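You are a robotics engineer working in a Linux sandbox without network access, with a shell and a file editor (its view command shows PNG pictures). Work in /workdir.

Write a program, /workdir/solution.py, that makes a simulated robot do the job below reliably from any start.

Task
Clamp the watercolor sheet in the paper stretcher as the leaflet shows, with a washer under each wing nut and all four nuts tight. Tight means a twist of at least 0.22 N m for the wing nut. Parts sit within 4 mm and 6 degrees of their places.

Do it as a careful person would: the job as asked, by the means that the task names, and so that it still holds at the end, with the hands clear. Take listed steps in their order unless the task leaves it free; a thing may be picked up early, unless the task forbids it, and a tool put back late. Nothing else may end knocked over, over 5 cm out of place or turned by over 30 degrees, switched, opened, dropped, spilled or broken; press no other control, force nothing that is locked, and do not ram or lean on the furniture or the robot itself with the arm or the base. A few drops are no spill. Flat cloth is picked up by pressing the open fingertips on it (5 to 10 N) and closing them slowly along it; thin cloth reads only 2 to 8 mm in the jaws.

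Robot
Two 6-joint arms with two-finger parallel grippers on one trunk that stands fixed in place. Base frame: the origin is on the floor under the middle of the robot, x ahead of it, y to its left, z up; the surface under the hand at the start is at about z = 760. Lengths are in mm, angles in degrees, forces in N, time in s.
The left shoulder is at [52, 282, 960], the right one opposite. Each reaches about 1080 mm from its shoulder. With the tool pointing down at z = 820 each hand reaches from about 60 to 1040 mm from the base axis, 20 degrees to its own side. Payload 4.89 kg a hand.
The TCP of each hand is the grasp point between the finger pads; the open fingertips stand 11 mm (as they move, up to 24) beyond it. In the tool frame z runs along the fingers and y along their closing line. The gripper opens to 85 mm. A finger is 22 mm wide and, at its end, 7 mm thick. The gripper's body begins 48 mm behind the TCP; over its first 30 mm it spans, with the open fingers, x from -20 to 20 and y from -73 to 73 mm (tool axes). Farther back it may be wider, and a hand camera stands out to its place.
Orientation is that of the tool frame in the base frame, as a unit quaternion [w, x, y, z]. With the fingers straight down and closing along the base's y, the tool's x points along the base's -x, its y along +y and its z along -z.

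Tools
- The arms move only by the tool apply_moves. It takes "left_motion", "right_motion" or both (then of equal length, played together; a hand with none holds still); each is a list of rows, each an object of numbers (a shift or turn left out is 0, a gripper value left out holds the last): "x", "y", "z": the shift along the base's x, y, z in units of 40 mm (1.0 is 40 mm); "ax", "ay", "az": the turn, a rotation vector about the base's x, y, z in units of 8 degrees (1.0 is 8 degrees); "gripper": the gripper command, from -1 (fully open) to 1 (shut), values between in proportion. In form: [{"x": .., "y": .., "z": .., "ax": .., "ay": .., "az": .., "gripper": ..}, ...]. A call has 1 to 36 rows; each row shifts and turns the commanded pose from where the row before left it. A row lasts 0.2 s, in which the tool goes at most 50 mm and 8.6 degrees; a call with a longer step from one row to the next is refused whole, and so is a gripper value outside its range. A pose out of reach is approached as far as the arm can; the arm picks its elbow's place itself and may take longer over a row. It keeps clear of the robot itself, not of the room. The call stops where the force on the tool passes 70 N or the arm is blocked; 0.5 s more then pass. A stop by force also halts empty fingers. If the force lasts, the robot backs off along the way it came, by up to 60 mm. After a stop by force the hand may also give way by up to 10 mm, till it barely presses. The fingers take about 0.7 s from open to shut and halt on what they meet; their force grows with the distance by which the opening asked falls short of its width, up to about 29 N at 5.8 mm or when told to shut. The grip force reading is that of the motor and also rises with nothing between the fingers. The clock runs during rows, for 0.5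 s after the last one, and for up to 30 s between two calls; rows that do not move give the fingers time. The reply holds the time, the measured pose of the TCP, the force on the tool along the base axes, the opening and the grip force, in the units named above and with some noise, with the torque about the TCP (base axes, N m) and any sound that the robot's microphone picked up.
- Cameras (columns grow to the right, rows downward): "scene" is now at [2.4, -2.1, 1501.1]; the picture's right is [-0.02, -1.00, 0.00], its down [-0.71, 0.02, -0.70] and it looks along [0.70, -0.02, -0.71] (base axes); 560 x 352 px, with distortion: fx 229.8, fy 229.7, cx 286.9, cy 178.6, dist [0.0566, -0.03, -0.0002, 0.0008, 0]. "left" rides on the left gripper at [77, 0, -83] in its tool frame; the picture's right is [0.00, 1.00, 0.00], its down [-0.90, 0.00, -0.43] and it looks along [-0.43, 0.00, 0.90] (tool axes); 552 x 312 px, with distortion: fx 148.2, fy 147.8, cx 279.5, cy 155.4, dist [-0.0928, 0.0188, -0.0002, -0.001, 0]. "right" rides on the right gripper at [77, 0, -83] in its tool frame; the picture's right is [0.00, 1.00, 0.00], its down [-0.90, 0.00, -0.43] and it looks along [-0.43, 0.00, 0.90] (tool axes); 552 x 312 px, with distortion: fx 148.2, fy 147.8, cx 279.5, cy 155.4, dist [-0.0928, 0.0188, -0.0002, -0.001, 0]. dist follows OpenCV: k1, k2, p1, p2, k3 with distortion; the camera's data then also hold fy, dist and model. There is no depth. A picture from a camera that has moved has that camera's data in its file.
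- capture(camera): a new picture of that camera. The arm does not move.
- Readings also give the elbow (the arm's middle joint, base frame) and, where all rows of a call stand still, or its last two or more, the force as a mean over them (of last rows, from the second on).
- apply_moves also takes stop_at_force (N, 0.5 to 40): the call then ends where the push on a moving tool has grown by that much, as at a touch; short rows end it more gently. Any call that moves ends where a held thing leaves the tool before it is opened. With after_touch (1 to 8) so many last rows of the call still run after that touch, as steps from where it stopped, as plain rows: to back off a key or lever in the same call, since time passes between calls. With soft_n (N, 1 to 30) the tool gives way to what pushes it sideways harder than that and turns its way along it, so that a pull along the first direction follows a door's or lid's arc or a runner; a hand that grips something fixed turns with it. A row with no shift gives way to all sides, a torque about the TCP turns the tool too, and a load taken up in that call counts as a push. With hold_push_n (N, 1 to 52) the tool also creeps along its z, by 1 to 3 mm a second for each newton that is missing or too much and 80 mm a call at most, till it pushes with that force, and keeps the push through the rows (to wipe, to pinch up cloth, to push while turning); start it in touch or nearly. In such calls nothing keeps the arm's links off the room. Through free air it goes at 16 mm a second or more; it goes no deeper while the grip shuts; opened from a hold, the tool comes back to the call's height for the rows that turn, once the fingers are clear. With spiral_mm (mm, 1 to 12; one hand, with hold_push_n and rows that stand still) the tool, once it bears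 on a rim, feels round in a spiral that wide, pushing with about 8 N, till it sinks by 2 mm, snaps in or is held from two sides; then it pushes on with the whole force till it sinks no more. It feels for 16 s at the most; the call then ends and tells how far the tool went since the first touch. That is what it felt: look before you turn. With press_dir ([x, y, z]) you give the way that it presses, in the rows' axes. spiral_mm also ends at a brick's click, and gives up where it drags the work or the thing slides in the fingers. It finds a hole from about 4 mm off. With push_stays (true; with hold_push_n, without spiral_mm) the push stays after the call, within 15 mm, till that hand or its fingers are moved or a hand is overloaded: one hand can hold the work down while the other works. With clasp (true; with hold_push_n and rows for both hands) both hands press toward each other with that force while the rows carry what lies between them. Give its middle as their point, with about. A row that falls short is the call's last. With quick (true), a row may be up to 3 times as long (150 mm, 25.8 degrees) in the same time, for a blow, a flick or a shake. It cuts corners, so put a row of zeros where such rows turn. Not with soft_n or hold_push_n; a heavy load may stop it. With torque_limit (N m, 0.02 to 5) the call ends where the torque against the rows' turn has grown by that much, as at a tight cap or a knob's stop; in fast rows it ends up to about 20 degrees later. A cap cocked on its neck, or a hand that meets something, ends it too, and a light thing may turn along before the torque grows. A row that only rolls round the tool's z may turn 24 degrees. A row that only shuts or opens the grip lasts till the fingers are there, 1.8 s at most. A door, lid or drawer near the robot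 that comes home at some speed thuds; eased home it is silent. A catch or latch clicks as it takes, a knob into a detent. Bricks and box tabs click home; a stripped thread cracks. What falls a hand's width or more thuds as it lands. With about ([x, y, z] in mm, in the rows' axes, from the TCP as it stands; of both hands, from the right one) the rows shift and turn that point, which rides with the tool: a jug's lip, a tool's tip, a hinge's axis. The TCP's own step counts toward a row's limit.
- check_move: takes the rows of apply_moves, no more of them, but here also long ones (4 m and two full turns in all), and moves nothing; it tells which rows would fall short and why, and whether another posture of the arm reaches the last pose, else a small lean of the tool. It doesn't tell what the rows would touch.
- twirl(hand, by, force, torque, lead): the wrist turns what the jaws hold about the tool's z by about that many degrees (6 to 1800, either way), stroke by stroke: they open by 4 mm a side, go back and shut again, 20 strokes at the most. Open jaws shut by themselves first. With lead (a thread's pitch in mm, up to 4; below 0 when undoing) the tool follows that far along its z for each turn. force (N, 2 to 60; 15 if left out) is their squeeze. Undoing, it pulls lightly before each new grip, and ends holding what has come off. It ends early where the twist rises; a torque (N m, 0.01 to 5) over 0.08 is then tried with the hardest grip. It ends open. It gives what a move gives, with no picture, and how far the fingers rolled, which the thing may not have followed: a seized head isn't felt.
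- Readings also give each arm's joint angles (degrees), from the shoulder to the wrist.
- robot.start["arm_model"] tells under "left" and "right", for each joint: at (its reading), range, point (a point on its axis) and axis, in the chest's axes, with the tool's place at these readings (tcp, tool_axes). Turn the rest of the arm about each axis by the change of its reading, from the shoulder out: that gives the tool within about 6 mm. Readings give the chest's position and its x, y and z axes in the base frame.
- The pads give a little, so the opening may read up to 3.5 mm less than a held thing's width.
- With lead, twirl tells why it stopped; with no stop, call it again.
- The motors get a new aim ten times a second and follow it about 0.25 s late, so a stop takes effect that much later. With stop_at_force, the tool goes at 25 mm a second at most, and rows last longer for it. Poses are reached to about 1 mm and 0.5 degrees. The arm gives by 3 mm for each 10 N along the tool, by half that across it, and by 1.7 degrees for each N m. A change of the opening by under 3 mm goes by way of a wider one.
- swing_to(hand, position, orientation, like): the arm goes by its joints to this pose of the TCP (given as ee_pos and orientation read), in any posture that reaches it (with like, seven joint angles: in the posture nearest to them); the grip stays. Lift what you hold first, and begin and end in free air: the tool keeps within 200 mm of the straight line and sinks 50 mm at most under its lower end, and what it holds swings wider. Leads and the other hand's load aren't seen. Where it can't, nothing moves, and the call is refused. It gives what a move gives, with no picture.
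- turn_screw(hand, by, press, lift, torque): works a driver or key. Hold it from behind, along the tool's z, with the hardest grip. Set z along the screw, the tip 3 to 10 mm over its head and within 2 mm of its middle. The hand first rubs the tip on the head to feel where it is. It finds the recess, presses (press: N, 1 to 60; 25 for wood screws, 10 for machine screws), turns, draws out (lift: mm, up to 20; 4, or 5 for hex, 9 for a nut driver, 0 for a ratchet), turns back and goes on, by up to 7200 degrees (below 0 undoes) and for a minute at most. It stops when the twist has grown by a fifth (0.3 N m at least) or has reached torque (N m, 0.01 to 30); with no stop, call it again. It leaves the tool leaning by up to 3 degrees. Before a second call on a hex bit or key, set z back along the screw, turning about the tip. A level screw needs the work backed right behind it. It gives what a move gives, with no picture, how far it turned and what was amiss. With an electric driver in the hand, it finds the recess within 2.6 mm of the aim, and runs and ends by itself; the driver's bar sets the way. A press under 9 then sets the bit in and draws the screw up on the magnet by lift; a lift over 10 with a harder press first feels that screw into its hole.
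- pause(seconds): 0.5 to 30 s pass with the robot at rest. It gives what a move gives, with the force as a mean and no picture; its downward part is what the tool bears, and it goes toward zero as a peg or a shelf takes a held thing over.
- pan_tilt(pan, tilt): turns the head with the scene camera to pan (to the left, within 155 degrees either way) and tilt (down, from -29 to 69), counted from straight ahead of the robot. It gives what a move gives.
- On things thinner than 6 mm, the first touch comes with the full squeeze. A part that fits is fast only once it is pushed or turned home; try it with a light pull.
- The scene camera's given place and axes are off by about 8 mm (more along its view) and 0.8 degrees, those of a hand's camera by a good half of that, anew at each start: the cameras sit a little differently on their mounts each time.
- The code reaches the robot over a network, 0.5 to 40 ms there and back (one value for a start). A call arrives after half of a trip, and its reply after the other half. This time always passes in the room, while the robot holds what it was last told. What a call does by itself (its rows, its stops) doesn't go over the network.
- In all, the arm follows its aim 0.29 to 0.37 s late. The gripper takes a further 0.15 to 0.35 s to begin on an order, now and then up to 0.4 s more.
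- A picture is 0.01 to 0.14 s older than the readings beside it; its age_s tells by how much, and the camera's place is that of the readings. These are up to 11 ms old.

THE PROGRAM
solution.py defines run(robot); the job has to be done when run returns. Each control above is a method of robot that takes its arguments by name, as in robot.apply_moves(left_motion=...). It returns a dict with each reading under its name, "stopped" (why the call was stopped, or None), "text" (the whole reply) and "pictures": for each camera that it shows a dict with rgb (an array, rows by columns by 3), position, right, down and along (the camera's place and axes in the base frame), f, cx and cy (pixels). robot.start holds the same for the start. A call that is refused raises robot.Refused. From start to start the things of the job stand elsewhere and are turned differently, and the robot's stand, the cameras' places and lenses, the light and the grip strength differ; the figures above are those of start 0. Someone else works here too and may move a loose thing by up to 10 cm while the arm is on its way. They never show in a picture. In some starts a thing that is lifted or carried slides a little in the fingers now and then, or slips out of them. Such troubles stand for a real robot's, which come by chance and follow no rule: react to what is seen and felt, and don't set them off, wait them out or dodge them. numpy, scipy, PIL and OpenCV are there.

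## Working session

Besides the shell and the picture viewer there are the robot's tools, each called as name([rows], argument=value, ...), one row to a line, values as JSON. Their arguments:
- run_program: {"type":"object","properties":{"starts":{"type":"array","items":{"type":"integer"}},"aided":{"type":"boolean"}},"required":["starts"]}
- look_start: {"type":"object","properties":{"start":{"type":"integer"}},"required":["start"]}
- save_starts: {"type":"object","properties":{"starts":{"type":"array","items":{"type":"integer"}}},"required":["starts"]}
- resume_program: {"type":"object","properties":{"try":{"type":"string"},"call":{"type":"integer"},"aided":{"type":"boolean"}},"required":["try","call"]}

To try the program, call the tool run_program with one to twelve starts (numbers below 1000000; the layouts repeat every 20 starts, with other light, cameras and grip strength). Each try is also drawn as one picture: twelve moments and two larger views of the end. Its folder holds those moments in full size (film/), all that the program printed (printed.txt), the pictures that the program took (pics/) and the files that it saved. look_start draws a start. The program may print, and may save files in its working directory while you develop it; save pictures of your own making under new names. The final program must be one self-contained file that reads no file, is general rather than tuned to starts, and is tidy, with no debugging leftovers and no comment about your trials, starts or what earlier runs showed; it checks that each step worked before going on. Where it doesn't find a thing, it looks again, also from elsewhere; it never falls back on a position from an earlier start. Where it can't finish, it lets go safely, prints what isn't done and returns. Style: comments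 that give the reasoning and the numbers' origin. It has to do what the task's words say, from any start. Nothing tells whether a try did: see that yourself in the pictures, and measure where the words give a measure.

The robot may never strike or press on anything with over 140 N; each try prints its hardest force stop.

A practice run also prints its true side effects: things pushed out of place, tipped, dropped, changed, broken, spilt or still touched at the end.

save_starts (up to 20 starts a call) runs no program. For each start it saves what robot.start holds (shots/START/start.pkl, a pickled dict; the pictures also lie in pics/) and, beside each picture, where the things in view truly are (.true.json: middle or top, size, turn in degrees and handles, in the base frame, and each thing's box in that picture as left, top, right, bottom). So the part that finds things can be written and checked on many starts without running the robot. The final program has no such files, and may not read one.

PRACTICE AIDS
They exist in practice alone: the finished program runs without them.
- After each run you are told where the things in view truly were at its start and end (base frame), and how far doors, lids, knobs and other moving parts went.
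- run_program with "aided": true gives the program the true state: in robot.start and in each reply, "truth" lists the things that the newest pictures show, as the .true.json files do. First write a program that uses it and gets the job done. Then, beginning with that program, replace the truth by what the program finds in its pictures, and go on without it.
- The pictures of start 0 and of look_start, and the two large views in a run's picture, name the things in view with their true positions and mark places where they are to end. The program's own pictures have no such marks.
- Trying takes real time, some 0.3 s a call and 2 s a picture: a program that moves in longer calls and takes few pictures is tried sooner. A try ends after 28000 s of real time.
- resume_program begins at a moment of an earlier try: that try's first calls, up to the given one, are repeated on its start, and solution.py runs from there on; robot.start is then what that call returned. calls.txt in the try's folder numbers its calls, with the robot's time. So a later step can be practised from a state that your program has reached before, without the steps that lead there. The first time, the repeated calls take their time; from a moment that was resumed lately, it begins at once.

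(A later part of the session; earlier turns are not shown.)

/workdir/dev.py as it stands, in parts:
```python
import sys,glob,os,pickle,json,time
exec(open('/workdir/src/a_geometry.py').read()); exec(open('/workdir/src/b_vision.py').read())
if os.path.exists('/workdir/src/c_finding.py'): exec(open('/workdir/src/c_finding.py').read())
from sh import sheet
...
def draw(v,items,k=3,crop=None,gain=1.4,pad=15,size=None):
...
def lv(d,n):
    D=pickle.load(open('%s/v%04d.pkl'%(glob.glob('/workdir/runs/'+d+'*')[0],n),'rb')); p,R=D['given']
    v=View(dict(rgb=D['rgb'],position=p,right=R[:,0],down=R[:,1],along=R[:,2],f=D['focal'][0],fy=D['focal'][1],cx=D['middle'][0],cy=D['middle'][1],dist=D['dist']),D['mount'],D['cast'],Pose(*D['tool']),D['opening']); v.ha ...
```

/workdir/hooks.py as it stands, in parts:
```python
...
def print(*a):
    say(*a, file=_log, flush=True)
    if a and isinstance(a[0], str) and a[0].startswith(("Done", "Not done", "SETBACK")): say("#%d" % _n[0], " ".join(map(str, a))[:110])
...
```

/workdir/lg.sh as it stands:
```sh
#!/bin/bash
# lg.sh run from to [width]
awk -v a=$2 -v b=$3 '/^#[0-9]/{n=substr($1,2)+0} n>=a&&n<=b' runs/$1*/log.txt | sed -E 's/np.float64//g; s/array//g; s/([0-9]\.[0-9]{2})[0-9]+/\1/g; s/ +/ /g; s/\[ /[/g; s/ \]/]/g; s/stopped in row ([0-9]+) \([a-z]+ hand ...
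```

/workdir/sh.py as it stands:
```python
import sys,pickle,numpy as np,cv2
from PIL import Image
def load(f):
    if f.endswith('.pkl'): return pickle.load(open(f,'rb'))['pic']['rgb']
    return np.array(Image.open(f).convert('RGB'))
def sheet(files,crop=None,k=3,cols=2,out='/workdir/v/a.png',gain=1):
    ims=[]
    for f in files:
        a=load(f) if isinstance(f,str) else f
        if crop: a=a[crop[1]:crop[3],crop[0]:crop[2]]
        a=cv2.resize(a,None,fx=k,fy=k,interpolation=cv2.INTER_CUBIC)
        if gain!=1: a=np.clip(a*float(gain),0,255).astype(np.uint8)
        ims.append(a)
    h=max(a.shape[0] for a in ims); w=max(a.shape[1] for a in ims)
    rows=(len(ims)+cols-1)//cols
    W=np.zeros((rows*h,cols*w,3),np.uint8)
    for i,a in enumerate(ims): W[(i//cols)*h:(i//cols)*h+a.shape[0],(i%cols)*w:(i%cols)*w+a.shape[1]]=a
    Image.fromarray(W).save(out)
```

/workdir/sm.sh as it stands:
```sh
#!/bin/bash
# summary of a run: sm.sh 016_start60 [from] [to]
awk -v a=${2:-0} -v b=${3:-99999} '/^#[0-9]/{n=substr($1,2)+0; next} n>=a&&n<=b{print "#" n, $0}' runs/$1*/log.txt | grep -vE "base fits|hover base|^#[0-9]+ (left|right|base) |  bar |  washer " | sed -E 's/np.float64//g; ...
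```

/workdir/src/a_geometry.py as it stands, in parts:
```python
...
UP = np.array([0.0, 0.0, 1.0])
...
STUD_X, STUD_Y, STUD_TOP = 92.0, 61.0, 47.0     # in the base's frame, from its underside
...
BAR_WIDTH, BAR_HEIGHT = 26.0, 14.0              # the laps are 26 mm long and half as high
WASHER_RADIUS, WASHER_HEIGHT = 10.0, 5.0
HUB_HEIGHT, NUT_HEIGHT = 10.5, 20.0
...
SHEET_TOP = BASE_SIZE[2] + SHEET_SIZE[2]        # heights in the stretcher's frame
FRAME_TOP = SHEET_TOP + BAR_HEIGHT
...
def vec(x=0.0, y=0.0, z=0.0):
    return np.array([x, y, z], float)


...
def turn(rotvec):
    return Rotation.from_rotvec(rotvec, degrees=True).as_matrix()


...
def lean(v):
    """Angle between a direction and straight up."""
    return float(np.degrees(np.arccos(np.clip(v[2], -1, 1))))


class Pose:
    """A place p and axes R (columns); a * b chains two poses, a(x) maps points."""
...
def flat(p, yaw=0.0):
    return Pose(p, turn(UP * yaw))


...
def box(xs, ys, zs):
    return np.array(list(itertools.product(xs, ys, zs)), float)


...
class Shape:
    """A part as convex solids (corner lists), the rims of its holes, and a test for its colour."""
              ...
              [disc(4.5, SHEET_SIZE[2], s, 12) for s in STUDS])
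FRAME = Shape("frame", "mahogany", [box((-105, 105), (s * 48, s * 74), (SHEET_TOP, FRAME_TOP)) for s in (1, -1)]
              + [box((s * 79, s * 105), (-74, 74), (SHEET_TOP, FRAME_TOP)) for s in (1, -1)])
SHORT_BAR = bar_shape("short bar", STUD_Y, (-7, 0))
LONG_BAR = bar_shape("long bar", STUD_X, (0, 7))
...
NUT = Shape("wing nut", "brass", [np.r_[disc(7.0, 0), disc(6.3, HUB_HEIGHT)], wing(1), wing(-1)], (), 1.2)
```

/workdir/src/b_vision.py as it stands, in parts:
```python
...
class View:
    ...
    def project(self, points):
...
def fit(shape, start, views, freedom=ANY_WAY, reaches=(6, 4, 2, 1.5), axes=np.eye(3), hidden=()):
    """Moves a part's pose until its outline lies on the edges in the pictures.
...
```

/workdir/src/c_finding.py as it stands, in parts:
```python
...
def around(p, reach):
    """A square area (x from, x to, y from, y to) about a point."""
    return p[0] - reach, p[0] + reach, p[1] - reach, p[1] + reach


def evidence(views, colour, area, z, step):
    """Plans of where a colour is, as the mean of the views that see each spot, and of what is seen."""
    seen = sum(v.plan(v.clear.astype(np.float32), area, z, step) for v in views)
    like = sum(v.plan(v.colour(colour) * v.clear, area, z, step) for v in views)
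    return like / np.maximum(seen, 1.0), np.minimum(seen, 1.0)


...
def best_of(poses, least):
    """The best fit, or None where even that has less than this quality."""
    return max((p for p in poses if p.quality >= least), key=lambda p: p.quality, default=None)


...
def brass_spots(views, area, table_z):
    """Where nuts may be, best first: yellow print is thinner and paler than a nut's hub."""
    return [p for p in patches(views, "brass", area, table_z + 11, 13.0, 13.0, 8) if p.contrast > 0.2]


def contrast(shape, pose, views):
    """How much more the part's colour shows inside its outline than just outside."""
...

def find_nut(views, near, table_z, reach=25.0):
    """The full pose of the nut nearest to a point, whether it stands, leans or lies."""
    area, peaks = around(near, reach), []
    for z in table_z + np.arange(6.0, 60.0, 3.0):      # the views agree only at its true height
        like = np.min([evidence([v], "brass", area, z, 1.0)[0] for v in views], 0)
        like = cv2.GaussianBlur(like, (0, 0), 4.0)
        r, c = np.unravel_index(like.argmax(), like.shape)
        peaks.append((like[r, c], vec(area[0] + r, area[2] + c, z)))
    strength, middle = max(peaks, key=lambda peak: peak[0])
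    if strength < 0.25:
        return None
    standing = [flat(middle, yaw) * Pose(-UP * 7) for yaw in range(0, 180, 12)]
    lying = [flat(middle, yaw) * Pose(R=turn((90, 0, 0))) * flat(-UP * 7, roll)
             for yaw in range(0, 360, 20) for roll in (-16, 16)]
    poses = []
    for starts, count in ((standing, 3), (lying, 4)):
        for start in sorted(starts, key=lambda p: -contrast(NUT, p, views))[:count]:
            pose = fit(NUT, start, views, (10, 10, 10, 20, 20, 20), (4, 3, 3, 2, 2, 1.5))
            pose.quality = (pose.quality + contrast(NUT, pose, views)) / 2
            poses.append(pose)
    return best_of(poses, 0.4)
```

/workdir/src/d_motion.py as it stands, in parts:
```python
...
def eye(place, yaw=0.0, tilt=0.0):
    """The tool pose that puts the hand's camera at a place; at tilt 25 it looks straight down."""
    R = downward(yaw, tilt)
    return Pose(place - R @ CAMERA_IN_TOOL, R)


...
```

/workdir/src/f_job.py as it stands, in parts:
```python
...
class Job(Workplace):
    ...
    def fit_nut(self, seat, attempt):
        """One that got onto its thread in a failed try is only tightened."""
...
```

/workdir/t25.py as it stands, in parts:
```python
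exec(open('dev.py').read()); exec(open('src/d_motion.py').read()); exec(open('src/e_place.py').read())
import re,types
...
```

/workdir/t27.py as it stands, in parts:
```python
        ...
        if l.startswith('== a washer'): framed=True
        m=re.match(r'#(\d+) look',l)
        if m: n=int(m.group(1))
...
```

View /workdir/v/a.png

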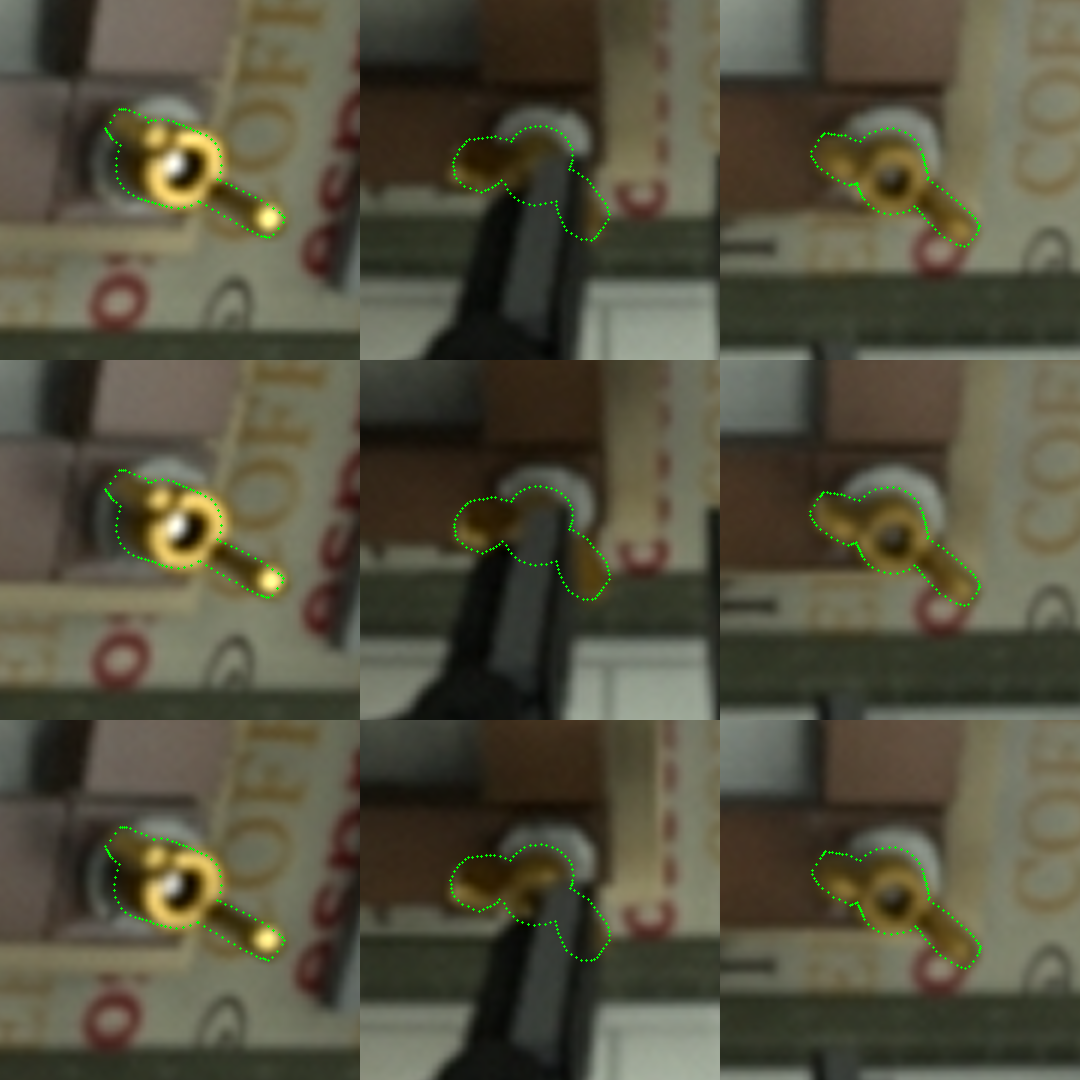

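```bash
cd /workdir && cat > t28.py <<'E'
import glob,re,numpy as np
np.set_printoptions(precision=2,suppress=True,linewidth=170)
rows=[]
for d in sorted(glob.glob('runs/019_*')):
    L=[]
    for l in open(d+'/log.txt'):
        m=re.match(r'#(\d+) t\d+ (\w) n(\d+) \[(.*?)\] yaw (\S+) lean (\S+) F \[(.*?)\] T \[(.*?)\] w (\S+)(.*)',l)
        if m: L.append((int(m[1]),int(m[3]),np.array(m[4].split(),float),np.array(m[7].split(),float),float(m[9]),m[10]))
    seq=[]
    for a,b,c,e in zip(L,L[1:],L[2:],L[3:]):
        if b[1]==10 and b[4]>50 and c[1]==1:
            rows.append(('hold' in a[5],a[3][2],b[2][2]-a[2][2],c[2][2]-b[2][2],c[3][2],c[4],e[2][2]-c[2][2]))
            seq.append(round(a[2][2]-830,1))
    if d[-3:] in('101','108'): print(seq)
R=np.array(rows)
for k in (0,1):
    r=R[R[:,0]==k]; print(k,len(r),r.mean(0),r.std(0)); print(np.percentile(r[:,2],[1,10,50,90,99]))
r=R[R[:,0]==1]; print(np.polyfit(r[:,1],r[:,2],1), np.histogram(r[:,4],[-5,1,2,3,5,8,20])[0])
E
python3 t28.py; ./lg.sh 019_start101 372 410 130
```

```text
[np.float64(11.2), np.float64(10.2), np.float64(8.6), np.float64(8.4), np.float64(7.5), np.float64(7.6), np.float64(6.8), np.float64(6.1), np.float64(5.5), np.float64(5.5), np.float64(4.8), np.float64(11.8), np.float64(10.8), np.float64(9.1), np.float64(8.2), np.float64(8.0), np.float64(7.4), np.float64(6.7), np.float64(6.7), np.float64(5.5), np.float64(5.0), np.float64(5.1), np.float64(11.2), np.float64(10.1), np.float64(9.0), np.float64(8.5), np.float64(8.0), np.float64(7.1), np.float64(6.9), np.float64(6.4), np.float64(6.0), np.float64(5.4), np.float64(4.8), np.float64(11.5), np.float64(9.5), np.float64(8.6), np.float64(8.0), np.float64(7.6), np.float64(7.0), np.float64(6.8), np.float64(6.1), np.float64(5.7), np.float64(5.5), np.float64(4.9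)]
[np.float64(11.2), np.float64(11.5), np.float64(9.7), np.float64(8.4), np.float64(7.7), np.float64(9.6), np.float64(8.5), np.float64(6.1), np.float64(7.6), np.float64(5.6), np.float64(5.1), np.float64(11.1), np.float64(10.1), np.float64(8.6), np.float64(8.3), np.float64(7.9), np.float64(7.5), np.float64(7.0), np.float64(6.5), np.float64(5.6), np.float64(5.1), np.float64(5.0), np.float64(11.5), np.float64(10.6), np.float64(8.6), np.float64(8.0), np.float64(7.7), np.float64(7.4), np.float64(6.7), np.float64(6.5), np.float64(6.1), np.float64(5.4), np.float64(4.9), np.float64(10.3), np.float64(9.0), np.float64(8.9), np.float64(8.5), np.float64(7.8), np.float64(7.4), np.float64(7.4), np.float64(6.1), np.float64(6.1), np.float64(5.5), np.float64(5.0)]
0 50 [ 0.    0.05 -0.37  0.11  0.28  3.27 -0.52] [0.   0.81 0.91 0.38 0.67 0.24 0.2 ]
[-4.16 -1.   -0.2   0.31  0.9 ]
1 480 [ 1.    3.67 -1.74  1.5   3.11  3.79 -0.49] [0.   0.93 0.59 0.72 1.36 2.26 0.18]
[-3.12 -2.5  -1.7  -1.   -0.48]
[-0.04 -1.6 ] [ 42  37 114 256  31   0]
#372 t563 r n3 [715.3 -410.5 843.] yaw -0.5 lean 0.4 F [-0.5 -0.1 -0.3] T [0.02 0. -0.02] w 20.2 
#373 look right
 nut (([658.33, -412.7 , 759.54]), 0.69, 1.47)
locate wing nut [659.2 -413.24 771.] -> (([658.02, -412.79, 760.]), 147.3, 0.0)
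#374 t566 r n1 [714.1 -411.4 867.2] yaw -0.5 lean 0.2 F [-1. -0.6 0.1] T [0.01 -0.01 -0.01] w 20.2 
#375 t568 r n6 [662.9 -412.2 828.8] yaw -32.3 lean 0.1 F [-0.6 0.7 0.4] T [-0.02 0.02 0.01] w 18.2 
#376 look right
take wing nut [-0.04 -0.72 -0.07] 0.77
#377 t569 r n3 [657.4 -413. 807.5] yaw -32.6 lean 0.3 F [-0.4 0.3 -0.3] T [0.03 0. 0.01] w 18.2 {saf6} 
#378 t570 r n3 [657.3 -413.1 809.1] yaw -32.6 lean 0.1 F [0.1 0.8 0.5] T [0. 0. -0.02] w 18.2 {saf6} 
#379 t572 r n3 [658.3 -412.9 809.1] yaw -32.6 lean 0.1 F [-0.6 -0.6 1.4] T [-0.02 0.02 -0.02] w 18.2 {saf6} 
#380 t573 r n4 [657.1 -412.8 796.3] yaw -33.2 lean 0.1 F [0. 0.1 -0.2] T [0.01 0. -0.01] w 18.2 {saf5} 
#381 t574 r n3 [658. -413. 796.4] yaw -32.6 lean 0.4 F [-0.1 0.5 -0.2] T [-0.02 -0.02 0.03] w 18.2 {saf6} 
#382 t576 r n3 [658. -412.9 796.4] yaw -32.7 lean 0.1 F [0.4 -0.5 -0.3] T [-0.04 0.01 0.03] w 18.2 {saf6} 
#383 t577 r n1 [658. -412.8 796.3] yaw -32.7 lean 0.1 F [0.6 0.2 -0.3] T [0.02 0.01 0.02] w 3.1 
#384 t578 r n3 [658. -414. 820.7] yaw -32.7 lean 0.1 F [0.3 -0.4 -0.6] T [0.01 -0.01 -0.02] w 3.1 
#385 t579 r n2 [659.6 -415.7 868.8] yaw -32.7 lean 0.2 F [0.3 0. 0.] T [-0.01 -0.02 0.01] w 3.1 
#386 t584 r n20 [814. -35.5 870.6] yaw 117.7 lean 0.1 F [-0.4 0.2 0.5] T [0. 0.02 -0.01] w 3.1 
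#387 look right
 hover base 0.78 [-1.19 0.37] 0.16
#388 t586 r n1 [814.4 -39.7 851.1] yaw 117.7 lean 0.1 F [-0.5 0.8 -0.5] T [-0.02 -0.02 -0.01] w 3.1 {saf6} 
#389 t587 r n3 [814.7 -41.6 848.4] yaw 117.7 lean 0.1 F [-0.1 0.8 -0.7] T [0. -0.02 0.] w 3.1 {saf6} 
#390 t588 r n3 [814.2 -39.3 845.6] yaw 117.7 lean 0.1 F [0.5 -0.5 -0.3] T [-0.01 -0.04 -0.04] w 3.1 {saf6} 
#391 t589 r n3 [816.2 -39.3 845.4] yaw 117.7 lean 0.1 F [-0.5 0.2 -0.5] T [-0.02 0.02 -0.01] w 3.1 {saf6} 
#392 t590 r n3 [814.3 -38.8 846.4] yaw 117.7 lean 0.1 F [-0.6 -0.4 0.3] T [0.03 -0.01 -0.01] w 3.1 {saf6} 
#393 t592 r n3 [814.6 -40.4 845.3] yaw 117.7 lean 0.1 F [0.1 -0.7 -0.3] T [-0.01 0. -0.02] w 3.1 {saf6} 
#394 t593 r n7 [813.4 -40.5 843.5] yaw 117.7 lean 0.1 F [0.3 -0.4 -0.2] T [0.03 0.01 -0.02] w 3.1 {saf4} STOP5 touch
DEPTH wing nut -0.2 off [-0.23 -0.75]
#395 t602 r n3 [811.6 -45.1 842.4] yaw 118.0 lean 0.4 F [-0.9 -0.7 0.6] T [-0.04 0.03 0.01] w 3.1 {'hold_push_n': 5, 'spiral_mm': 
SPIRAL 0.9 [-3.02 -5.24]
#396 t605 r n12 [812.9 -44.1 841.4] yaw -132.2 lean 0.3 F [2.8 2.6 4.8] T [0.07 -0.05 0.04] w 3.8 {'hold_push_n': 4, 'torque_limit
 fore 1.9 [2.8 2.6 4.8]
#397 t606 r n2 [811.9 -45.1 842.2] yaw -132.0 lean 0.6 F [0.5 0.1 -3.8] T [0.02 -0.06 -0.02] w 3.2 
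#398 t608 r n6 [812.1 -44.9 842.4] yaw -131.8 lean 0.6 F [0.2 1. -4.3] T [0.01 -0.03 0.] w 3.2 
#399 t610 r n3 [812.2 -45. 841.8] yaw -131.8 lean 0.6 F [-0.5 -0.1 -0.4] T [0.05 -0.03 0.01] w 3.2 {saf5} STOP3 touch
#400 t613 r n10 [812.5 -45.5 841.6] yaw 48.1 lean 0.3 F [-0.1 0.5 -0.7] T [-0.03 0.02 -0.02] w 52.5 
#401 t615 r n1 [812.2 -45.2 841.5] yaw 48.1 lean 0.3 F [-0.7 0.2 -0.5] T [0.03 0.02 -0.03] w 3.3 
#402 t618 r n13 [811.7 -46.3 840.8] yaw -132.8 lean 0.2 F [-3.5 -1.7 2.8] T [-0.1 0.09 0.06] w 3.6 {'hold_push_n': 4, 'torque_limi
#403 t622 r n10 [811.9 -45.6 839.8] yaw 47.4 lean 0.1 F [-0.4 -0.6 -0.3] T [0.03 0.02 0.01] w 51.4 
#404 t624 r n1 [812. -45.7 839.8] yaw 47.4 lean 0.2 F [0.2 0.1 1.] T [-0.03 0.02 -0.04] w 3.1 
#405 t627 r n13 [812.5 -44.9 839.1] yaw -132.6 lean 0.5 F [2.6 1.1 3.7] T [-0.04 0.02 0.01] w 3.8 {'hold_push_n': 4, 'torque_limit
#406 t630 r n10 [811.8 -45.2 837.1] yaw 47.2 lean 0.2 F [-0.4 -0.3 0.6] T [-0.03 0.01 0.02] w 52.2 
#407 t632 r n1 [812.2 -45.4 838.6] yaw 47.2 lean 0.3 F [0.4 -1.4 2.3] T [0.04 -0.05 0.05] w 3.5 
#408 t635 r n12 [812.3 -45.5 838.2] yaw -132.6 lean 0.1 F [3.2 0.3 3.3] T [-0.06 0.02 0.04] w 3.5 {'hold_push_n': 4, 'torque_limit
#409 t639 r n10 [811.8 -46.1 834.6] yaw 47.2 lean 0.3 F [0.5 -0.1 -0.4] T [0.02 0. 0.01] w 51.9 
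#410 t640 r n1 [811.7 -46.2 834.7] yaw 47.6 lean 0.2 F [-0.5 -0.7 1.] T [-0.01 0.04 0.] w 13.5 
```

```bash
cd /workdir && for r in 101 102 104 112 115 117; do grep "^TWIST" runs/019_start$r/log.txt | sed -E 's/TWIST //; s/ +/ /g; s/\] [0-9.]+ \[.*/]/; s/0\./\./g' | tr '\n' ' '; echo; echo; done; ./lg.sh 019_start101 664 709 140 | grep -v "{saf6}"
```

```text
[. .15 .18 .23 .22 .24 .28 .3 .39 .39] free [. .03 .08 .03 .01 .04 .02] [. .15 .19 .21 .25 .32 .25 .27 .2 .42] [. .23 .25 .24 .29 .35 .36] [. .09 .19 .24 .24 .27 .37 .4 ] [. .34 .35] [. .42] [. .35 .43] [. .38 .44] 

[. .23 .17 .22 .2 .28 .34 .25 .31 .31 .39 .42] [. .16 .19 .19 .12 .19 .3 .29 .35 .42] [. .17 .21 .26 .25 .29 .37 .37] [. .21 .17 .25 .21 .26 .29 .31 .37 .43] [. .7] [. .59] [. .41 .4 ] [. .46] 

[. .21 .15 .23 .22 .27 .25 .25 .3 .39 .38] [. .16 .15 .21 .23 .25 .36 .27 .34 .41] free [ . .02 -.02 .05 .02 .04 .02] [. .23 .21 .23 .29 .3 .35 .32] [. .24 .25 .35 .28 .34 .41] [. .68] [. .61] [. .37 .45] [. .41 .44] 

[. .19 .18 .22 .18 .17 .25 .26 .35 .3 .35 .41] [. .16 .22 .16 .19 .24 .28 .28 .3 .37 .38] [. .22 .31 .27 .35 .34] [. .21 .28 .28 .35 .35] [. .49] [. .45] [. .36 .42] [. .34 .3 .38 .46] 

[. .12 .25 .25 .25 .27 .29 .38 .4 ] [. .2 .21 .23 .24 .28 .33 .32] [. .24 .22 .19 .27 .34 .35] [. .23 .21 .29 .34 .26 .31 .34 .41] [. .51] [. .47] [. .37 .41] [. .45] 

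[. .15 .21 .23 .28 .25 .21 .29 .36 .38] [. .11 .2 .25 .3 .29 .29 .31 .33 .38] free [. .02 . .03 .03 .04 .04] [. .18 .22 .23 .25 .26 .31 .34 .38] [. .2 .21 .28 .29 .32 .43] [. .53] [. .4 .48] [. .4 .4] [. .36 .39] 

#667 t1124 r n3 [682.9 139.7 836.5] yaw 67.0 lean 0.2 F [-0.5 0.2 -0.5] T [0. -0.02 -0.03] w 24.3 {saf5} 
#668 t1126 r n1 [683.5 139.4 836.6] yaw 67.6 lean 0.2 F [3. -1.2 -0.8] T [-0.05 0. 0.37] w 4.0 
#669 t1127 r n2 [684. 140.2 836.6] yaw 64.9 lean 0.3 F [-1.1 0.5 3.9] T [-0.03 0.04 0.34] w 4.0 
#670 t1128 r n2 [683.9 140.2 836.6] yaw 61.6 lean 0.4 F [-0.8 -0.4 4.1] T [-0.05 0.04 0.35] w 4.0 
TWIST [0. 0.34 0.35] 4.0 [683.9 140.2 836.6]
#671 t1130 r n1 [683.7 140.2 836.5] yaw 61.4 lean 0.4 F [0.5 0.4 -0.4] T [0.03 0.02 -0.02] w 30.3 
== the check of a wing nut
#672 t1130 r n1 [683.2 140.4 867.2] yaw 60.9 lean 0.4 F [0.4 -0.2 -0.2] T [0.01 -0.01 0.] w 30.3 
#673 t1133 r n8 [779.2 47.9 938.] yaw -0.6 lean 0.3 F [-0.1 -0.3 0.4] T [0.01 0. 0.] w 30.3 
#674 look right
 base fits [(([741.93, 48.75]), 89.18, 0.69), (([741.93, 48.75]), 89.18, 0.69)]
#675 t1135 r n8 [802.4 -45. 857.2] yaw 47.9 lean 0.4 F [0.3 0.3 -0.7] T [-0.01 -0.02 -0.02] w 24.2 
#681 t1143 r n3 [801.2 -42.8 835.9] yaw 47.8 lean 0.3 F [-0.1 0.3 0.4] T [0. -0.02 -0.03] w 24.2 {saf5} 
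#682 t1144 r n1 [802.1 -43.9 836.2] yaw 48.3 lean 0.1 F [0.7 -0.6 0.4] T [-0.01 -0.01 0.35] w 4.0 
#683 t1145 r n2 [802.1 -43.9 836.2] yaw 45.5 lean 0.1 F [-0.4 -1. 1.7] T [0.06 -0.01 0.42] w 4.7 
TWIST [0. 0.42] 4.7 [802.1 -43.9 836.2]
#684 t1147 r n1 [802.4 -43.8 835.] yaw 44.5 lean 0.1 F [0. 0. 0.1] T [-0.02 -0.04 0.] w 29.9 
== the check of a wing nut
#685 t1148 r n1 [801.2 -41.5 868.] yaw 44.5 lean 0.0 F [0. 0.1 0.] T [-0.01 0.01 -0.01] w 29.9 
#686 t1150 r n9 [732.8 -407.3 904.2] yaw 0.2 lean 0.2 F [0. -0.5 -0.3] T [0.01 0. 0.] w 85.3 
#687 t1154 l n12 [780.7 48.4 934.9] yaw -1.0 lean 0.2 F [-0.4 0.5 -0.5] T [0.01 0. 0.03] w 85.4 
#688 look left
 base fits [(([742.15, 48.39]), 88.7, 0.72), (([742.15, 48.4]), 88.7, 0.72)]
#689 t1158 l n8 [804. 139.2 858.6] yaw 53.6 lean 0.3 F [-0.6 -0.4 -0.9] T [0. -0.03 -0.02] w 23.9 
#692 t1162 l n4 [805.7 139.9 837.3] yaw 54.1 lean 0.4 F [1.1 -1. 0.3] T [0.03 -0.03 -0.01] w 23.9 {saf5} 
#693 t1163 l n1 [805.8 139.9 837.4] yaw 54.8 lean 0.3 F [1.1 -1.1 -1.1] T [-0.02 0. 0.29] w 3.4 
#694 t1164 l n2 [805.8 139.8 837.4] yaw 52.0 lean 0.5 F [-0.6 3. 2.5] T [0.02 0.05 0.35] w 4.5 
#695 t1165 l n2 [805.8 139.8 837.4] yaw 48.8 lean 0.3 F [-0.7 2.2 3.4] T [0.12 0.03 0.43] w 5.4 
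TWIST [0. 0.35 0.43] 5.4 [805.8 139.8 837.4]
#696 t1167 l n1 [805.8 139.8 837.4] yaw 48.9 lean 0.3 F [0.1 -0.3 -0.1] T [0. 0.02 -0.01] w 29.7 
== the check of a wing nut
#697 t1168 l n1 [805.5 139.8 866.7] yaw 47.9 lean 0.2 F [-0.2 1.1 0.] T [0.01 0.02 0.01] w 29.7 
#698 t1170 l n10 [728.9 555.2 908.1] yaw -0.1 lean 0.4 F [-0.6 -0.2 0.2] T [-0.01 0.02 0.01] w 85.3 
#699 t1173 r n11 [776.2 49.3 939.] yaw -1.6 lean 0.4 F [0.5 0.5 0.3] T [-0.01 -0.02 0.] w 85.3 
#700 look right
 base fits [(([740.66, 50.04]), 88.8, 0.73), (([740.66, 50.04]), 88.8, 0.73)]
#701 t1177 r n14 [680.2 -42.6 858.1] yaw 94.9 lean 0.5 F [-0.6 0.4 0.1] T [-0.01 -0.02 0.02] w 24.2 
#703 t1180 r n4 [677.9 -41.4 835.9] yaw 94.9 lean 0.3 F [-0.2 0.1 -0.8] T [0. -0.07 0.02] w 24.2 {saf5} 
#704 t1181 r n1 [678.4 -41.4 836.1] yaw 94.9 lean 0.3 F [0.8 0.5 0.6] T [0.05 0.01 0.36] w 4.0 
#705 t1182 r n2 [677.7 -41.2 836.1] yaw 92.3 lean 0.3 F [1.1 0.9 0.9] T [0.06 -0.03 0.38] w 4.4 
#706 t1183 r n2 [677.4 -40.3 836.1] yaw 89.1 lean 0.5 F [-0.6 -3.2 -0.2] T [0. 0.04 0.44] w 5.4 
TWIST [0. 0.38 0.44] 5.4 [677.4 -40.3 836.1]
#707 t1185 r n1 [678.2 -40.3 836.1] yaw 88.5 lean 0.5 F [-0.4 -1.2 0.] T [-0.01 0. -0.02] w 29.9 
Done: the sheet is clamped and all four wing nuts are tight.
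#708 t1186 r n1 [681. -41.1 867.3] yaw 88.5 lean 0.5 F [0.4 -0.7 -0.8] T [-0.01 0. 0.] w 29.9 
#709 t1189 r n12 [727.6 -404.3 907.2] yaw 0.1 lean 0.4 F [-0.5 -0.2 0.1] T [-0.01 0.02 -0.02] w 85.2 
```

```bash
cd /workdir && rm -rf src_old4 && cp -r src src_old4 && python3 - <<'E'
import re
def sub(f,a,b):
    s=open(f).read(); assert s.count(a)==1,(f,a,s.count(a)); open(f,'w').write(s.replace(a,b))
A,B,C,D,P,J=['src/'+n for n in ('a_geometry.py','b_vision.py','c_finding.py','d_motion.py','e_place.py','f_job.py')]
sub(A,'''FRAME = Shape("frame", "mahogany", [box((-105, 105), (s * 48, s * 74), (SHEET_TOP, FRAME_TOP)) for s in (1, -1)]
              + [box((s * 79, s * 105), (-74, 74), (SHEET_TOP, FRAME_TOP)) for s in (1, -1)])
''','''BAR_SIDES = PLAY + BAR_WIDTH * np.array([-0.5, 0.5])       # of a fitted bar, outward from its studs
FRAME = Shape("frame", "mahogany",
              [box((-105, 105), s * (STUD_Y + BAR_SIDES), (SHEET_TOP, FRAME_TOP)) for s in (1, -1)]
              + [box(s * (STUD_X + BAR_SIDES), (-74, 74), (SHEET_TOP, FRAME_TOP)) for s in (1, -1)])
''')
sub(A,'''WASHER_RADIUS, WASHER_HEIGHT''','''PLAY = 0.7                                      # of a bar's holes on their studs, either way
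WASHER_RADIUS, WASHER_HEIGHT''')
sub(C,'''def find_nut(views, near, table_z, reach=25.0):
    """The full pose of the nut nearest to a point, whether it stands, leans or lies."""
    area, peaks = around(near, reach), []
    for z in table_z + np.arange(6.0, 60.0, 3.0):      # the views agree only at its true height
        like = np.min([evidence([v], "brass", area, z, 1.0)[0] for v in views], 0)
        like = cv2.GaussianBlur(like, (0, 0), 4.0)
''','''def fit_nut(starts, views, count, freedom):
    """Fits the `count` starts that cover most brass.  A nut has so short an outline that its colour counts too."""
    poses = [fit(NUT, start, views, freedom, (4, 3, 3, 2, 2, 1.5))
             for start in sorted(starts, key=lambda p: -contrast(NUT, p, views))[:count]]
    for pose in poses:
        pose.quality = (pose.quality + contrast(NUT, pose, views)) / 2
    return best_of(poses, -1.0)


def find_nut(views, near, table_z, reach=25.0):
    """The full pose of the nut nearest to a point, whether it stands, is tipped onto a wing or lies."""
    area, peaks = around(near, reach), []
    for z in table_z + np.arange(6.0, 60.0, 3.0):      # the views that see it agree only at its true height
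        likes, seen = np.swapaxes([evidence([v], "brass", area, z, 1.0) for v in views], 0, 1)
        like = cv2.GaussianBlur((likes + 1 - seen).min(0) * (seen.sum(0) > 1.5), (0, 0), 4.0)
''')
s=open(C).read(); i=s.index('    standing = [flat(middle, yaw)')
s=s[:i]+'''    standing = [flat(middle, yaw) * Pose(-UP * 7) for yaw in range(0, 180, 12)]
    tipped = [flat(middle, yaw) * Pose(R=turn((0, 48, 0))) * Pose(-UP * 7) for yaw in range(0, 360, 20)]
    lying = [flat(middle, yaw) * Pose(R=turn((90, 0, 0))) * flat(-UP * 7, roll)
             for yaw in range(0, 360, 20) for roll in (-16, 16)]
    freedom = (10, 10, 10, 20, 20, 20)
    pose = best_of([fit_nut(starts, views, count, freedom) for starts, count in ((standing, 3), (tipped, 2), (lying, 4))], -1.0)
    # The outline has near fits a little apart, so the best one is tried again from turned starts.
    turned = [pose * Pose(UP * 7, turn(spin)) * Pose(-UP * 7) for spin in np.r_[np.eye(3), -np.eye(3)] * 18]
    return best_of([pose, fit_nut(turned, views, 4, freedom)], 0.4)
'''
open(C,'w').write(s)
E
cat > t29.py <<'E'
from dev import *
import re
cases=[]
for d in sorted(glob.glob('runs/01[6-9]_*')):
    if not os.path.exists(d+'/log.txt'): continue
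    L=open(d+'/log.txt').read().split('\n'); looks=[]
    for i,l in enumerate(L):
        m=re.match(r'#(\d+) look',l)
        if m: looks.append(int(m.group(1)))
        if l.startswith('  nut ') and L[i+1].startswith('locate'):
            x=[float(t) for t in re.findall(r'-?\d+\.?\d*',L[i+1].replace('float64',''))]
            q=[float(t) for t in re.findall(r'-?\d+\.?\d*',l.replace('float64',''))]
            cases.append((d[5:],looks[-3:],x[:3],q))
print(len(cases)); k=0
for d,ns,g,q in cases:
    k+=1
    if q and q[4]<8 and k%6: continue
    V=[lv(d,n) for n in ns]; t=time.time(); out=[]
    for o in (vec(),vec(3.3,-2.4)):
        p=find_nut(V,vec(*g)+o,760); out.append('None' if p is None else '%s %.2f %.0f %.0f'%(p.p.round(1),p.quality,lean(p.R[:,2]),90-lean(p.R[:,0])))
    print(d,ns[-1],np.round(q,2),'|',' | '.join(out),'%.1fs'%((time.time()-t)/2))
E
python3 t29.py
```

```text
Traceback (most recent call last):
  File "<stdin>", line 12, in <module>
  File "<stdin>", line 3, in sub
AssertionError: ('src/a_geometry.py', 'WASHER_RADIUS, WASHER_HEIGHT', 2)
Traceback (most recent call last):
  File "/workdir/t29.py", line 1, in <module>
    from dev import *
  File "/workdir/dev.py", line 2, in <module>
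    exec(open('/workdir/src/a_geometry.py').read()); exec(open('/workdir/src/b_vision.py').read())
    ~~~~^^^^^^^^^^^^^^^^^^^^^^^^^^^^^^^^^^^^^^^^^^^
  File "<string>", line 149, in <module>
NameError: name 'PLAY' is not defined
```

```bash
cd /workdir && cat > ed.py <<'E'
def sub(f,a,b):
    s=open(f).read(); assert s.count(a)==1,(f,a,s.count(a)); open(f,'w').write(s.replace(a,b))
A,B,C,D,P,J=['/workdir/src/'+n for n in ('a_geometry.py','b_vision.py','c_finding.py','d_motion.py','e_place.py','f_job.py')]
E
python3 - <<'E'
from ed import *
sub(A,'''WASHER_RADIUS, WASHER_HEIGHT = ''','''PLAY = 0.7                                      # of a bar's holes on their studs, either way
WASHER_RADIUS, WASHER_HEIGHT = ''')
sub(C,'''def find_nut(views, near, table_z, reach=25.0):
    """The full pose of the nut nearest to a point, whether it stands, leans or lies."""
    area, peaks = around(near, reach), []
    for z in table_z + np.arange(6.0, 60.0, 3.0):      # the views agree only at its true height
        like = np.min([evidence([v], "brass", area, z, 1.0)[0] for v in views], 0)
        like = cv2.GaussianBlur(like, (0, 0), 4.0)
''','''def fit_nut(starts, views, count, freedom):
    """Fits the `count` starts that cover most brass.  A nut has so short an outline that its colour counts too."""
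    poses = [fit(NUT, start, views, freedom, (4, 3, 3, 2, 2, 1.5))
             for start in sorted(starts, key=lambda p: -contrast(NUT, p, views))[:count]]
    for pose in poses:
        pose.quality = (pose.quality + contrast(NUT, pose, views)) / 2
    return best_of(poses, -1.0)


def find_nut(views, near, table_z, reach=25.0):
    """The full pose of the nut nearest to a point, whether it stands, is tipped onto a wing or lies."""
    area, peaks = around(near, reach), []
    for z in table_z + np.arange(6.0, 60.0, 3.0):      # the views that see it agree only at its true height
        likes, seen = np.swapaxes([evidence([v], "brass", area, z, 1.0) for v in views], 0, 1)
        like = cv2.GaussianBlur((likes + 1 - seen).min(0) * (seen.sum(0) > 1.5), (0, 0), 4.0)
''')
s=open(C).read(); i=s.index('    standing = [flat(middle, yaw)')
s=s[:i]+'''    standing = [flat(middle, yaw) * Pose(-UP * 7) for yaw in range(0, 180, 12)]
    tipped = [flat(middle, yaw) * Pose(R=turn((0, 48, 0))) * Pose(-UP * 7) for yaw in range(0, 360, 20)]
    lying = [flat(middle, yaw) * Pose(R=turn((90, 0, 0))) * flat(-UP * 7, roll)
             for yaw in range(0, 360, 20) for roll in (-16, 16)]
    freedom = (10, 10, 10, 20, 20, 20)
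    pose = best_of([fit_nut(starts, views, count, freedom) for starts, count in ((standing, 3), (tipped, 2), (lying, 4))], -1.0)
    # The outline has near fits a little apart, so the best one is tried again from turned starts.
    turned = [pose * Pose(UP * 7, turn(spin)) * Pose(-UP * 7) for spin in np.r_[np.eye(3), -np.eye(3)] * 18]
    return best_of([pose, fit_nut(turned, views, 4, freedom)], 0.4)
'''
open(C,'w').write(s)
E
timeout 570 python3 t29.py
```

```text
103
016_start60 316 [ 780.88 -332.98  768.65    0.55   15.35] | [ 781.  -333.9  767.6] 0.66 2 -1 | [ 781.  -333.5  767.9] 0.66 2 1 3.5s
016_start69 325 [ 549.47 -464.87  767.53    0.63    3.11] | [ 549.5 -464.8  767.5] 0.63 3 -2 | [ 549.5 -464.8  767.5] 0.63 3 -1 3.7s
016_start74 339 [ 765.96 -318.48  767.99    0.63    1.1 ] | [ 766.  -318.5  768. ] 0.63 1 1 | [ 766.  -318.5  768. ] 0.63 1 0 3.4s
016_start74 590 [ 627.22 -356.12  766.02    0.66   88.19] | [ 627.2 -356.1  766.1] 0.66 89 15 | [ 627.2 -356.1  766.1] 0.66 89 15 3.5s
016_start74 626 [ 626.69 -340.79  764.36    0.59   37.4 ] | [ 626.5 -339.4  767.1] 0.71 56 -56 | [ 626.5 -339.4  767.1] 0.71 56 -56 3.5s
019_start101 290 [ 735.45 -367.2   767.39    0.62    2.48] | [ 735.5 -367.2  767.4] 0.63 3 1 | [ 735.4 -367.2  767.3] 0.63 2 1 3.4s
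019_start102 564 [ 659.85 -279.69  767.65    0.62    2.44] | [ 659.9 -279.7  767.7] 0.62 3 3 | [ 659.9 -279.7  767.7] 0.62 3 3 3.7s
019_start103 459 [ 552.66 -447.85  760.2     0.68    1.42] | [ 552.7 -447.8  760.2] 0.68 2 2 | [ 552.7 -447.9  760.2] 0.68 2 2 3.8s
019_start104 525 [] | None | None 3.6s
019_start104 612 [ 579.88 -363.64  767.87    0.64    1.  ] | [ 579.9 -363.6  767.8] 0.64 1 -1 | [ 579.9 -363.6  767.9] 0.64 1 -1 3.7s
019_start104 642 [] | None | None 0.1s
019_start104 651 [] | None | None 0.1s
019_start104 775 [] | None | None 0.1s
019_start104 784 [] | None | None 1.9s
019_start104 793 [] | None | None 0.2s
019_start105 592 [ 694.53 -391.59  758.8     0.68    1.99] | [ 694.5 -391.5  758.8] 0.68 2 -2 | [ 694.5 -391.5  758.8] 0.69 2 -2 3.6s
019_start106 311 [] | None | None 0.1s
019_start106 587 [] | None | None 0.1s
019_start106 596 [] | None | None 0.1s
019_start106 611 [] | None | None 4.1s
019_start106 640 [] | None | [768.6 -21.6 799.3] 0.58 2 -2 3.9s
019_start106 650 [] | None | None 0.2s
019_start106 664 [] | None | [613.7 135.3 800.1] 0.48 3 -1 4.0s
019_start106 673 [] | [732.9 160.3 799.9] 0.56 3 1 | [732.9 160.3 799.9] 0.57 2 1 3.8s
019_start106 682 [] | None | None 0.1s
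019_start106 692 [] | None | None 0.1s
019_start106 701 [] | None | None 0.1s
019_start106 717 [ 805.48 -520.44  760.94    0.64    2.5 ] | [ 805.4 -520.4  760.9] 0.64 2 -2 | [ 805.3 -520.5  761. ] 0.64 2 -2 3.7s
019_start112 378 [ 673.59 -385.54  767.99    0.66    3.52] | [ 673.6 -385.3  768.1] 0.66 3 -1 | [ 673.6 -385.5  768. ] 0.66 4 -2 3.7s
019_start113 308 [ 744.84 -485.67  759.65    0.57    8.62] | [ 745.2 -486.1  759.6] 0.58 12 -5 | [ 745.1 -485.9  759.9] 0.58 11 -4 3.4s
019_start113 393 [ 632.07 -446.96  762.93    0.64   25.72] | [ 632.2 -447.   762.8] 0.64 26 12 | [ 632.1 -446.9  762.9] 0.63 26 12 3.4s
019_start113 422 [743.18   8.28 780.35   0.58   2.18] | [743.2   8.1 780.3] 0.59 3 2 | [743.2   8.4 780.4] 0.59 2 2 3.3s
019_start115 408 [ 484.65 -482.67  759.26    0.63    3.37] | [ 484.7 -482.7  759.2] 0.64 4 4 | [ 484.7 -482.6  759.3] 0.64 3 3 3.3s
019_start116 507 [ 548.67 -381.4   763.43    0.56   77.2 ] | [ 549.5 -380.8  768. ] 0.65 98 -16 | [ 549.6 -380.5  767.3] 0.66 94 -16 3.7s
019_start116 534 [ 560.54 -380.35  765.99    0.69   50.72] | [ 560.5 -380.4  766. ] 0.69 51 49 | [ 560.6 -380.4  766. ] 0.69 51 50 3.8s
019_start116 562 [ 560.69 -386.09  773.99    0.42   90.7 ] | [ 560.8 -381.5  765.3] 0.63 47 -47 | [ 560.9 -381.5  765.5] 0.64 48 -48 3.7s
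019_start116 589 [ 553.9  -396.45  766.67    0.65   87.18] | [ 553.9 -396.5  766.7] 0.65 87 22 | [ 553.9 -396.5  766.6] 0.65 87 22 3.4s
019_start117 457 [ 735.21 -124.83  765.39    0.54   12.18] | [ 735.1 -124.7  766.6] 0.55 13 12 | [ 735.1 -126.3  766.1] 0.57 3 2 3.2s
019_start117 653 [ 541.56 -294.25  767.59    0.6    90.28] | [ 541.6 -294.3  767.6] 0.59 90 23 | [ 541.6 -294.3  767.5] 0.60 90 22 3.8s
019_start117 718 [702.99  95.44 780.83   0.58   2.95] | [703.   95.4 780.8] 0.58 3 -1 | [703.   95.5 780.9] 0.58 3 -1 3.8s
```

```bash
cd /workdir && head -30 runs/019_start106/log.txt | grep "^base" | sed -E 's/array//g; s/ +/ /g' | grep -o "'wing nut.*"; ./sm.sh 019_start106 280 730 100 | grep -E "locate|SETB|==" | cut -c1-90; echo;  head -30 runs/019_start104/log.txt | grep "^base" | sed -E 's/array//g; s/ +/ /g' | grep -o "'wing nut.*"; ./sm.sh 019_start104 330 810 100 | grep -E "locate|SETB|==" | cut -c1-90; ./lg.sh 019_start106 596 604 100;  ./lg.sh 019_start104 634 636 100; ./lg.sh 019_start104 793 800 100
```

```text
'wing nut': [([ 724., -486., 771.]), ([ 613., -411., 771.]), ([ 631., -456., 771.]), ([ 598., -177., 771.]), ([ 616., -453., 771.]), ([ 584., -182., 771.])]}
#288 locate wing nut [723.58 -485.65 771.] -> (([725.3 , -489.15, 760.]), 139.7, 0.0)
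#293 SETBACK the wing nut has been moved
#311 locate wing nut [725.3 -489.15 760.] -> None
#320 locate wing nut [613.08 -410.9 771.] -> (([609.9 , -411.08, 760.]), 175.1, 0.0)
#363 SETBACK the fingers lost the wing nut
#421 == a wing nut
#429 locate wing nut [630.96 -456.4 771.] -> (([627.23, -456.19, 760.]), 148.6, 0.0)
#497 == a wing nut
#505 locate wing nut [598.46 -176.9 771.] -> (([593.53, -178.03, 760.]), 23.9, 0.0)
#579 == a wing nut
#587 locate wing nut [616.33 -453.15 771.] -> None
#596 locate wing nut [583.83 -181.77 771.] -> None
#611 locate wing nut [593.58 145.17 771.] -> None
#620 locate wing nut [777.21 -46.58 771.] -> (([768.78, -20.65, 800.3]), 56.7, 0.0)
#630 locate wing nut [739.83 171.17 771.] -> (([731.45, 158.69, 799.85]), 99.4, 0.0)
#640 locate wing nut [780.46 2.52 771.] -> None
#650 locate wing nut [741.46 198.79 771.] -> None
#664 locate wing nut [601.71 116.23 771.] -> None
#673 locate wing nut [738.21 143.85 771.] -> None
#682 locate wing nut [746.33 121.1 771.] -> None
#692 locate wing nut [569.21 225.1 771.] -> None
#701 locate wing nut [569.21 394.65 771.] -> None
#717 locate wing nut [801.58 -515.71 771.] -> (([804.96, -520.05, 760.]), 144.6, 0.0)

'wing nut': [([ 626., -450., 771.]), ([ 540., -401., 771.]), ([ 488., -177., 771.]), ([ 581., -365., 771.]), ([ 522., -398., 771.]), ([ 628., -465., 771.]), ([ 487., -162., 771.]), ([ 737., -401., 771.])]}
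#341 == a washer
#346 locate washer [546.41 295.69 775.] -> (([546.55, 296.74, 775.]), 0.0, 0.0)
#372 == a washer
#377 locate washer [543.57 356.04 775.] -> (([543.78, 356.98, 775.]), 0.0, 0.0)
#402 == a washer
#407 locate washer [540.8 416.32 775.] -> (([540.77, 416.36, 775.]), 0.0, 0.0)
#435 == a wing nut
#444 locate wing nut [626.26 -449.94 771.] -> (([626.89, -453.86, 760.]), 97.1, 0.0)
#517 == a wing nut
#525 locate wing nut [540.13 -401.19 771.] -> None
#534 locate wing nut [488.13 -176.94 771.] -> (([485.9 , -170.01, 760.]), 86.5, 0.0)
#604 == a wing nut
#612 locate wing nut [580.76 -365.44 771.] -> (([579.69, -363.6 , 768.]), 140.3, 0.0)
#623 SETBACK the right hand was stopped: stopped in row 12 (right hand): the held thing le
#642 locate wing nut [627.88 -50.87 771.] -> None
#651 locate wing nut [595.38 -50.87 771.] -> None
#660 locate wing nut [522.26 -397.94 771.] -> (([530.76, -400.72, 760.]), -9.5, 0.0)
#715 SETBACK the fingers lost the wing nut
#767 == a wing nut
#775 locate wing nut [627.88 -464.56 771.] -> None
#784 locate wing nut [486.51 -162.31 771.] -> None
#793 locate wing nut [736.76 -401.19 771.] -> None
#808 locate wing nut [608.38 -242.76 771.] -> (([609.08, -242.14, 768.]), 2.1, 0.0)
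#596 look right
 nut None
locate wing nut [583.83 -181.77 771.] -> None
#597 t991 r n1 [641.7 -181.1 866.6] yaw -0.0 lean 0.0 F [-0.6 0. 0.4] T [0.02 0. 0.01] w 20.0 
#598 t992 r n6 [742.3 35. 906.3] yaw -0.0 lean 10.3 F [0.7 0.3 -0.1] T [-0.05 0.01 -0.04] w 85.3 
#599 look right
#600 t994 r n5 [744.3 -183.5 905.] yaw 0.0 lean 9.8 F [0. -0.1 0.6] T [0.05 0.03 0.] w 85.3 
#601 look right
#602 t996 r n5 [744.3 -403.8 904.5] yaw -0.1 lean 10.3 F [-0.2 -0.2 0.] T [-0.02 -0.03 -0.02] w 85.3
#603 look right
#604 t1000 r n12 [651.1 53.1 838.4] yaw -0.1 lean 0.3 F [0.9 0.7 0.] T [-0.01 0.02 0.01] w 19.8 
#634 look right
#635 t978 r n3 [685.3 -139.1 837.4] yaw -0.2 lean 0.0 F [-0.2 -0.8 0.3] T [-0.01 -0.01 0.01] w 20.2 
#636 look right
#793 look right
 nut None
locate wing nut [736.76 -401.19 771.] -> None
#794 t1226 r n1 [792.8 -402.6 865.4] yaw -0.0 lean 0.2 F [0.3 -0.5 -0.5] T [0.02 -0.04 -0.02] w 20.1
#795 t1229 r n10 [637.3 13.3 904.2] yaw -0.1 lean 9.9 F [0. -0.6 0.1] T [0.01 -0.03 0.] w 85.1 
#796 look right
#797 t1231 r n6 [638.8 -214.1 905.] yaw -0.1 lean 9.9 F [-0.2 0.1 0.4] T [0.04 -0.01 0.] w 85.1 
#798 look right
#799 t1234 r n5 [635.2 -430.9 905.7] yaw -0.3 lean 10.3 F [0.2 0.4 0.5] T [-0.03 0.02 -0.03] w 85.1 
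#800 look right
```

```bash
cd /workdir && cat > t26.py <<'E'
from dev import *
ims=[]
for d,ns in (('019_start106',(599,601,603)),('019_start104',(634,796,798))):
  for n in ns:
    v=lv(d,n); x=v.camera.p[0]+50; y=v.camera.p[1]
    S=brass_spots([v],(x-220,x+180,y-190,y+190),760)
    print(n,[(p.p[:2].round(),round(p.contrast,2)) for p in S])
    im=draw(v,[],k=2)
    for p in S: cv2.circle(im,tuple(int(a*2) for a in v.project(p.p)),12,(0,255,0),1)
    ims.append(im[:460,150:950])
sheet(ims,k=1,cols=3)
E
python3 t26.py
```

```text
599 [(array([595., 145.]), 0.63), (array([777., -47.]), 0.61), (array([740., 171.]), 0.6), (array([784., -32.]), 0.53), (array([741., 199.]), 0.42), (array([600., 161.]), 0.41), (array([772., -99.]), 0.24)]
601 [(array([781.,   3.]), 0.57), (array([653., -48.]), 0.36), (array([780., -22.]), 0.3), (array([679., -43.]), 0.25), (array([746., -30.]), 0.23), (array([697., -41.]), 0.23), (array([765., -25.]), 0.2)]
603 []
634 [(array([ 608., -244.]), 0.69), (array([713., -28.]), 0.58), (array([721., -13.]), 0.37), (array([629., -51.]), 0.35), (array([ 622., -246.]), 0.3), (array([595., -51.]), 0.26), (array([569., -51.]), 0.24), (array([673., -48.]), 0.22)]
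796 [(array([575., 157.]), 0.58), (array([580., 180.]), 0.58), (array([717., -64.]), 0.5), (array([735., -43.]), 0.48), (array([722., 183.]), 0.44), (array([720., -49.]), 0.35), (array([ 670., -101.]), 0.32), (array([ 647., -101.]), 0.27)]
798 [(array([ 608., -243.]), 0.72), (array([571., -43.]), 0.56), (array([678., -43.]), 0.55), (array([613., -43.]), 0.53), (array([640., -43.]), 0.51), (array([585., -43.]), 0.48), (array([657., -43.]), 0.46), (array([692., -43.]), 0.35)]
```

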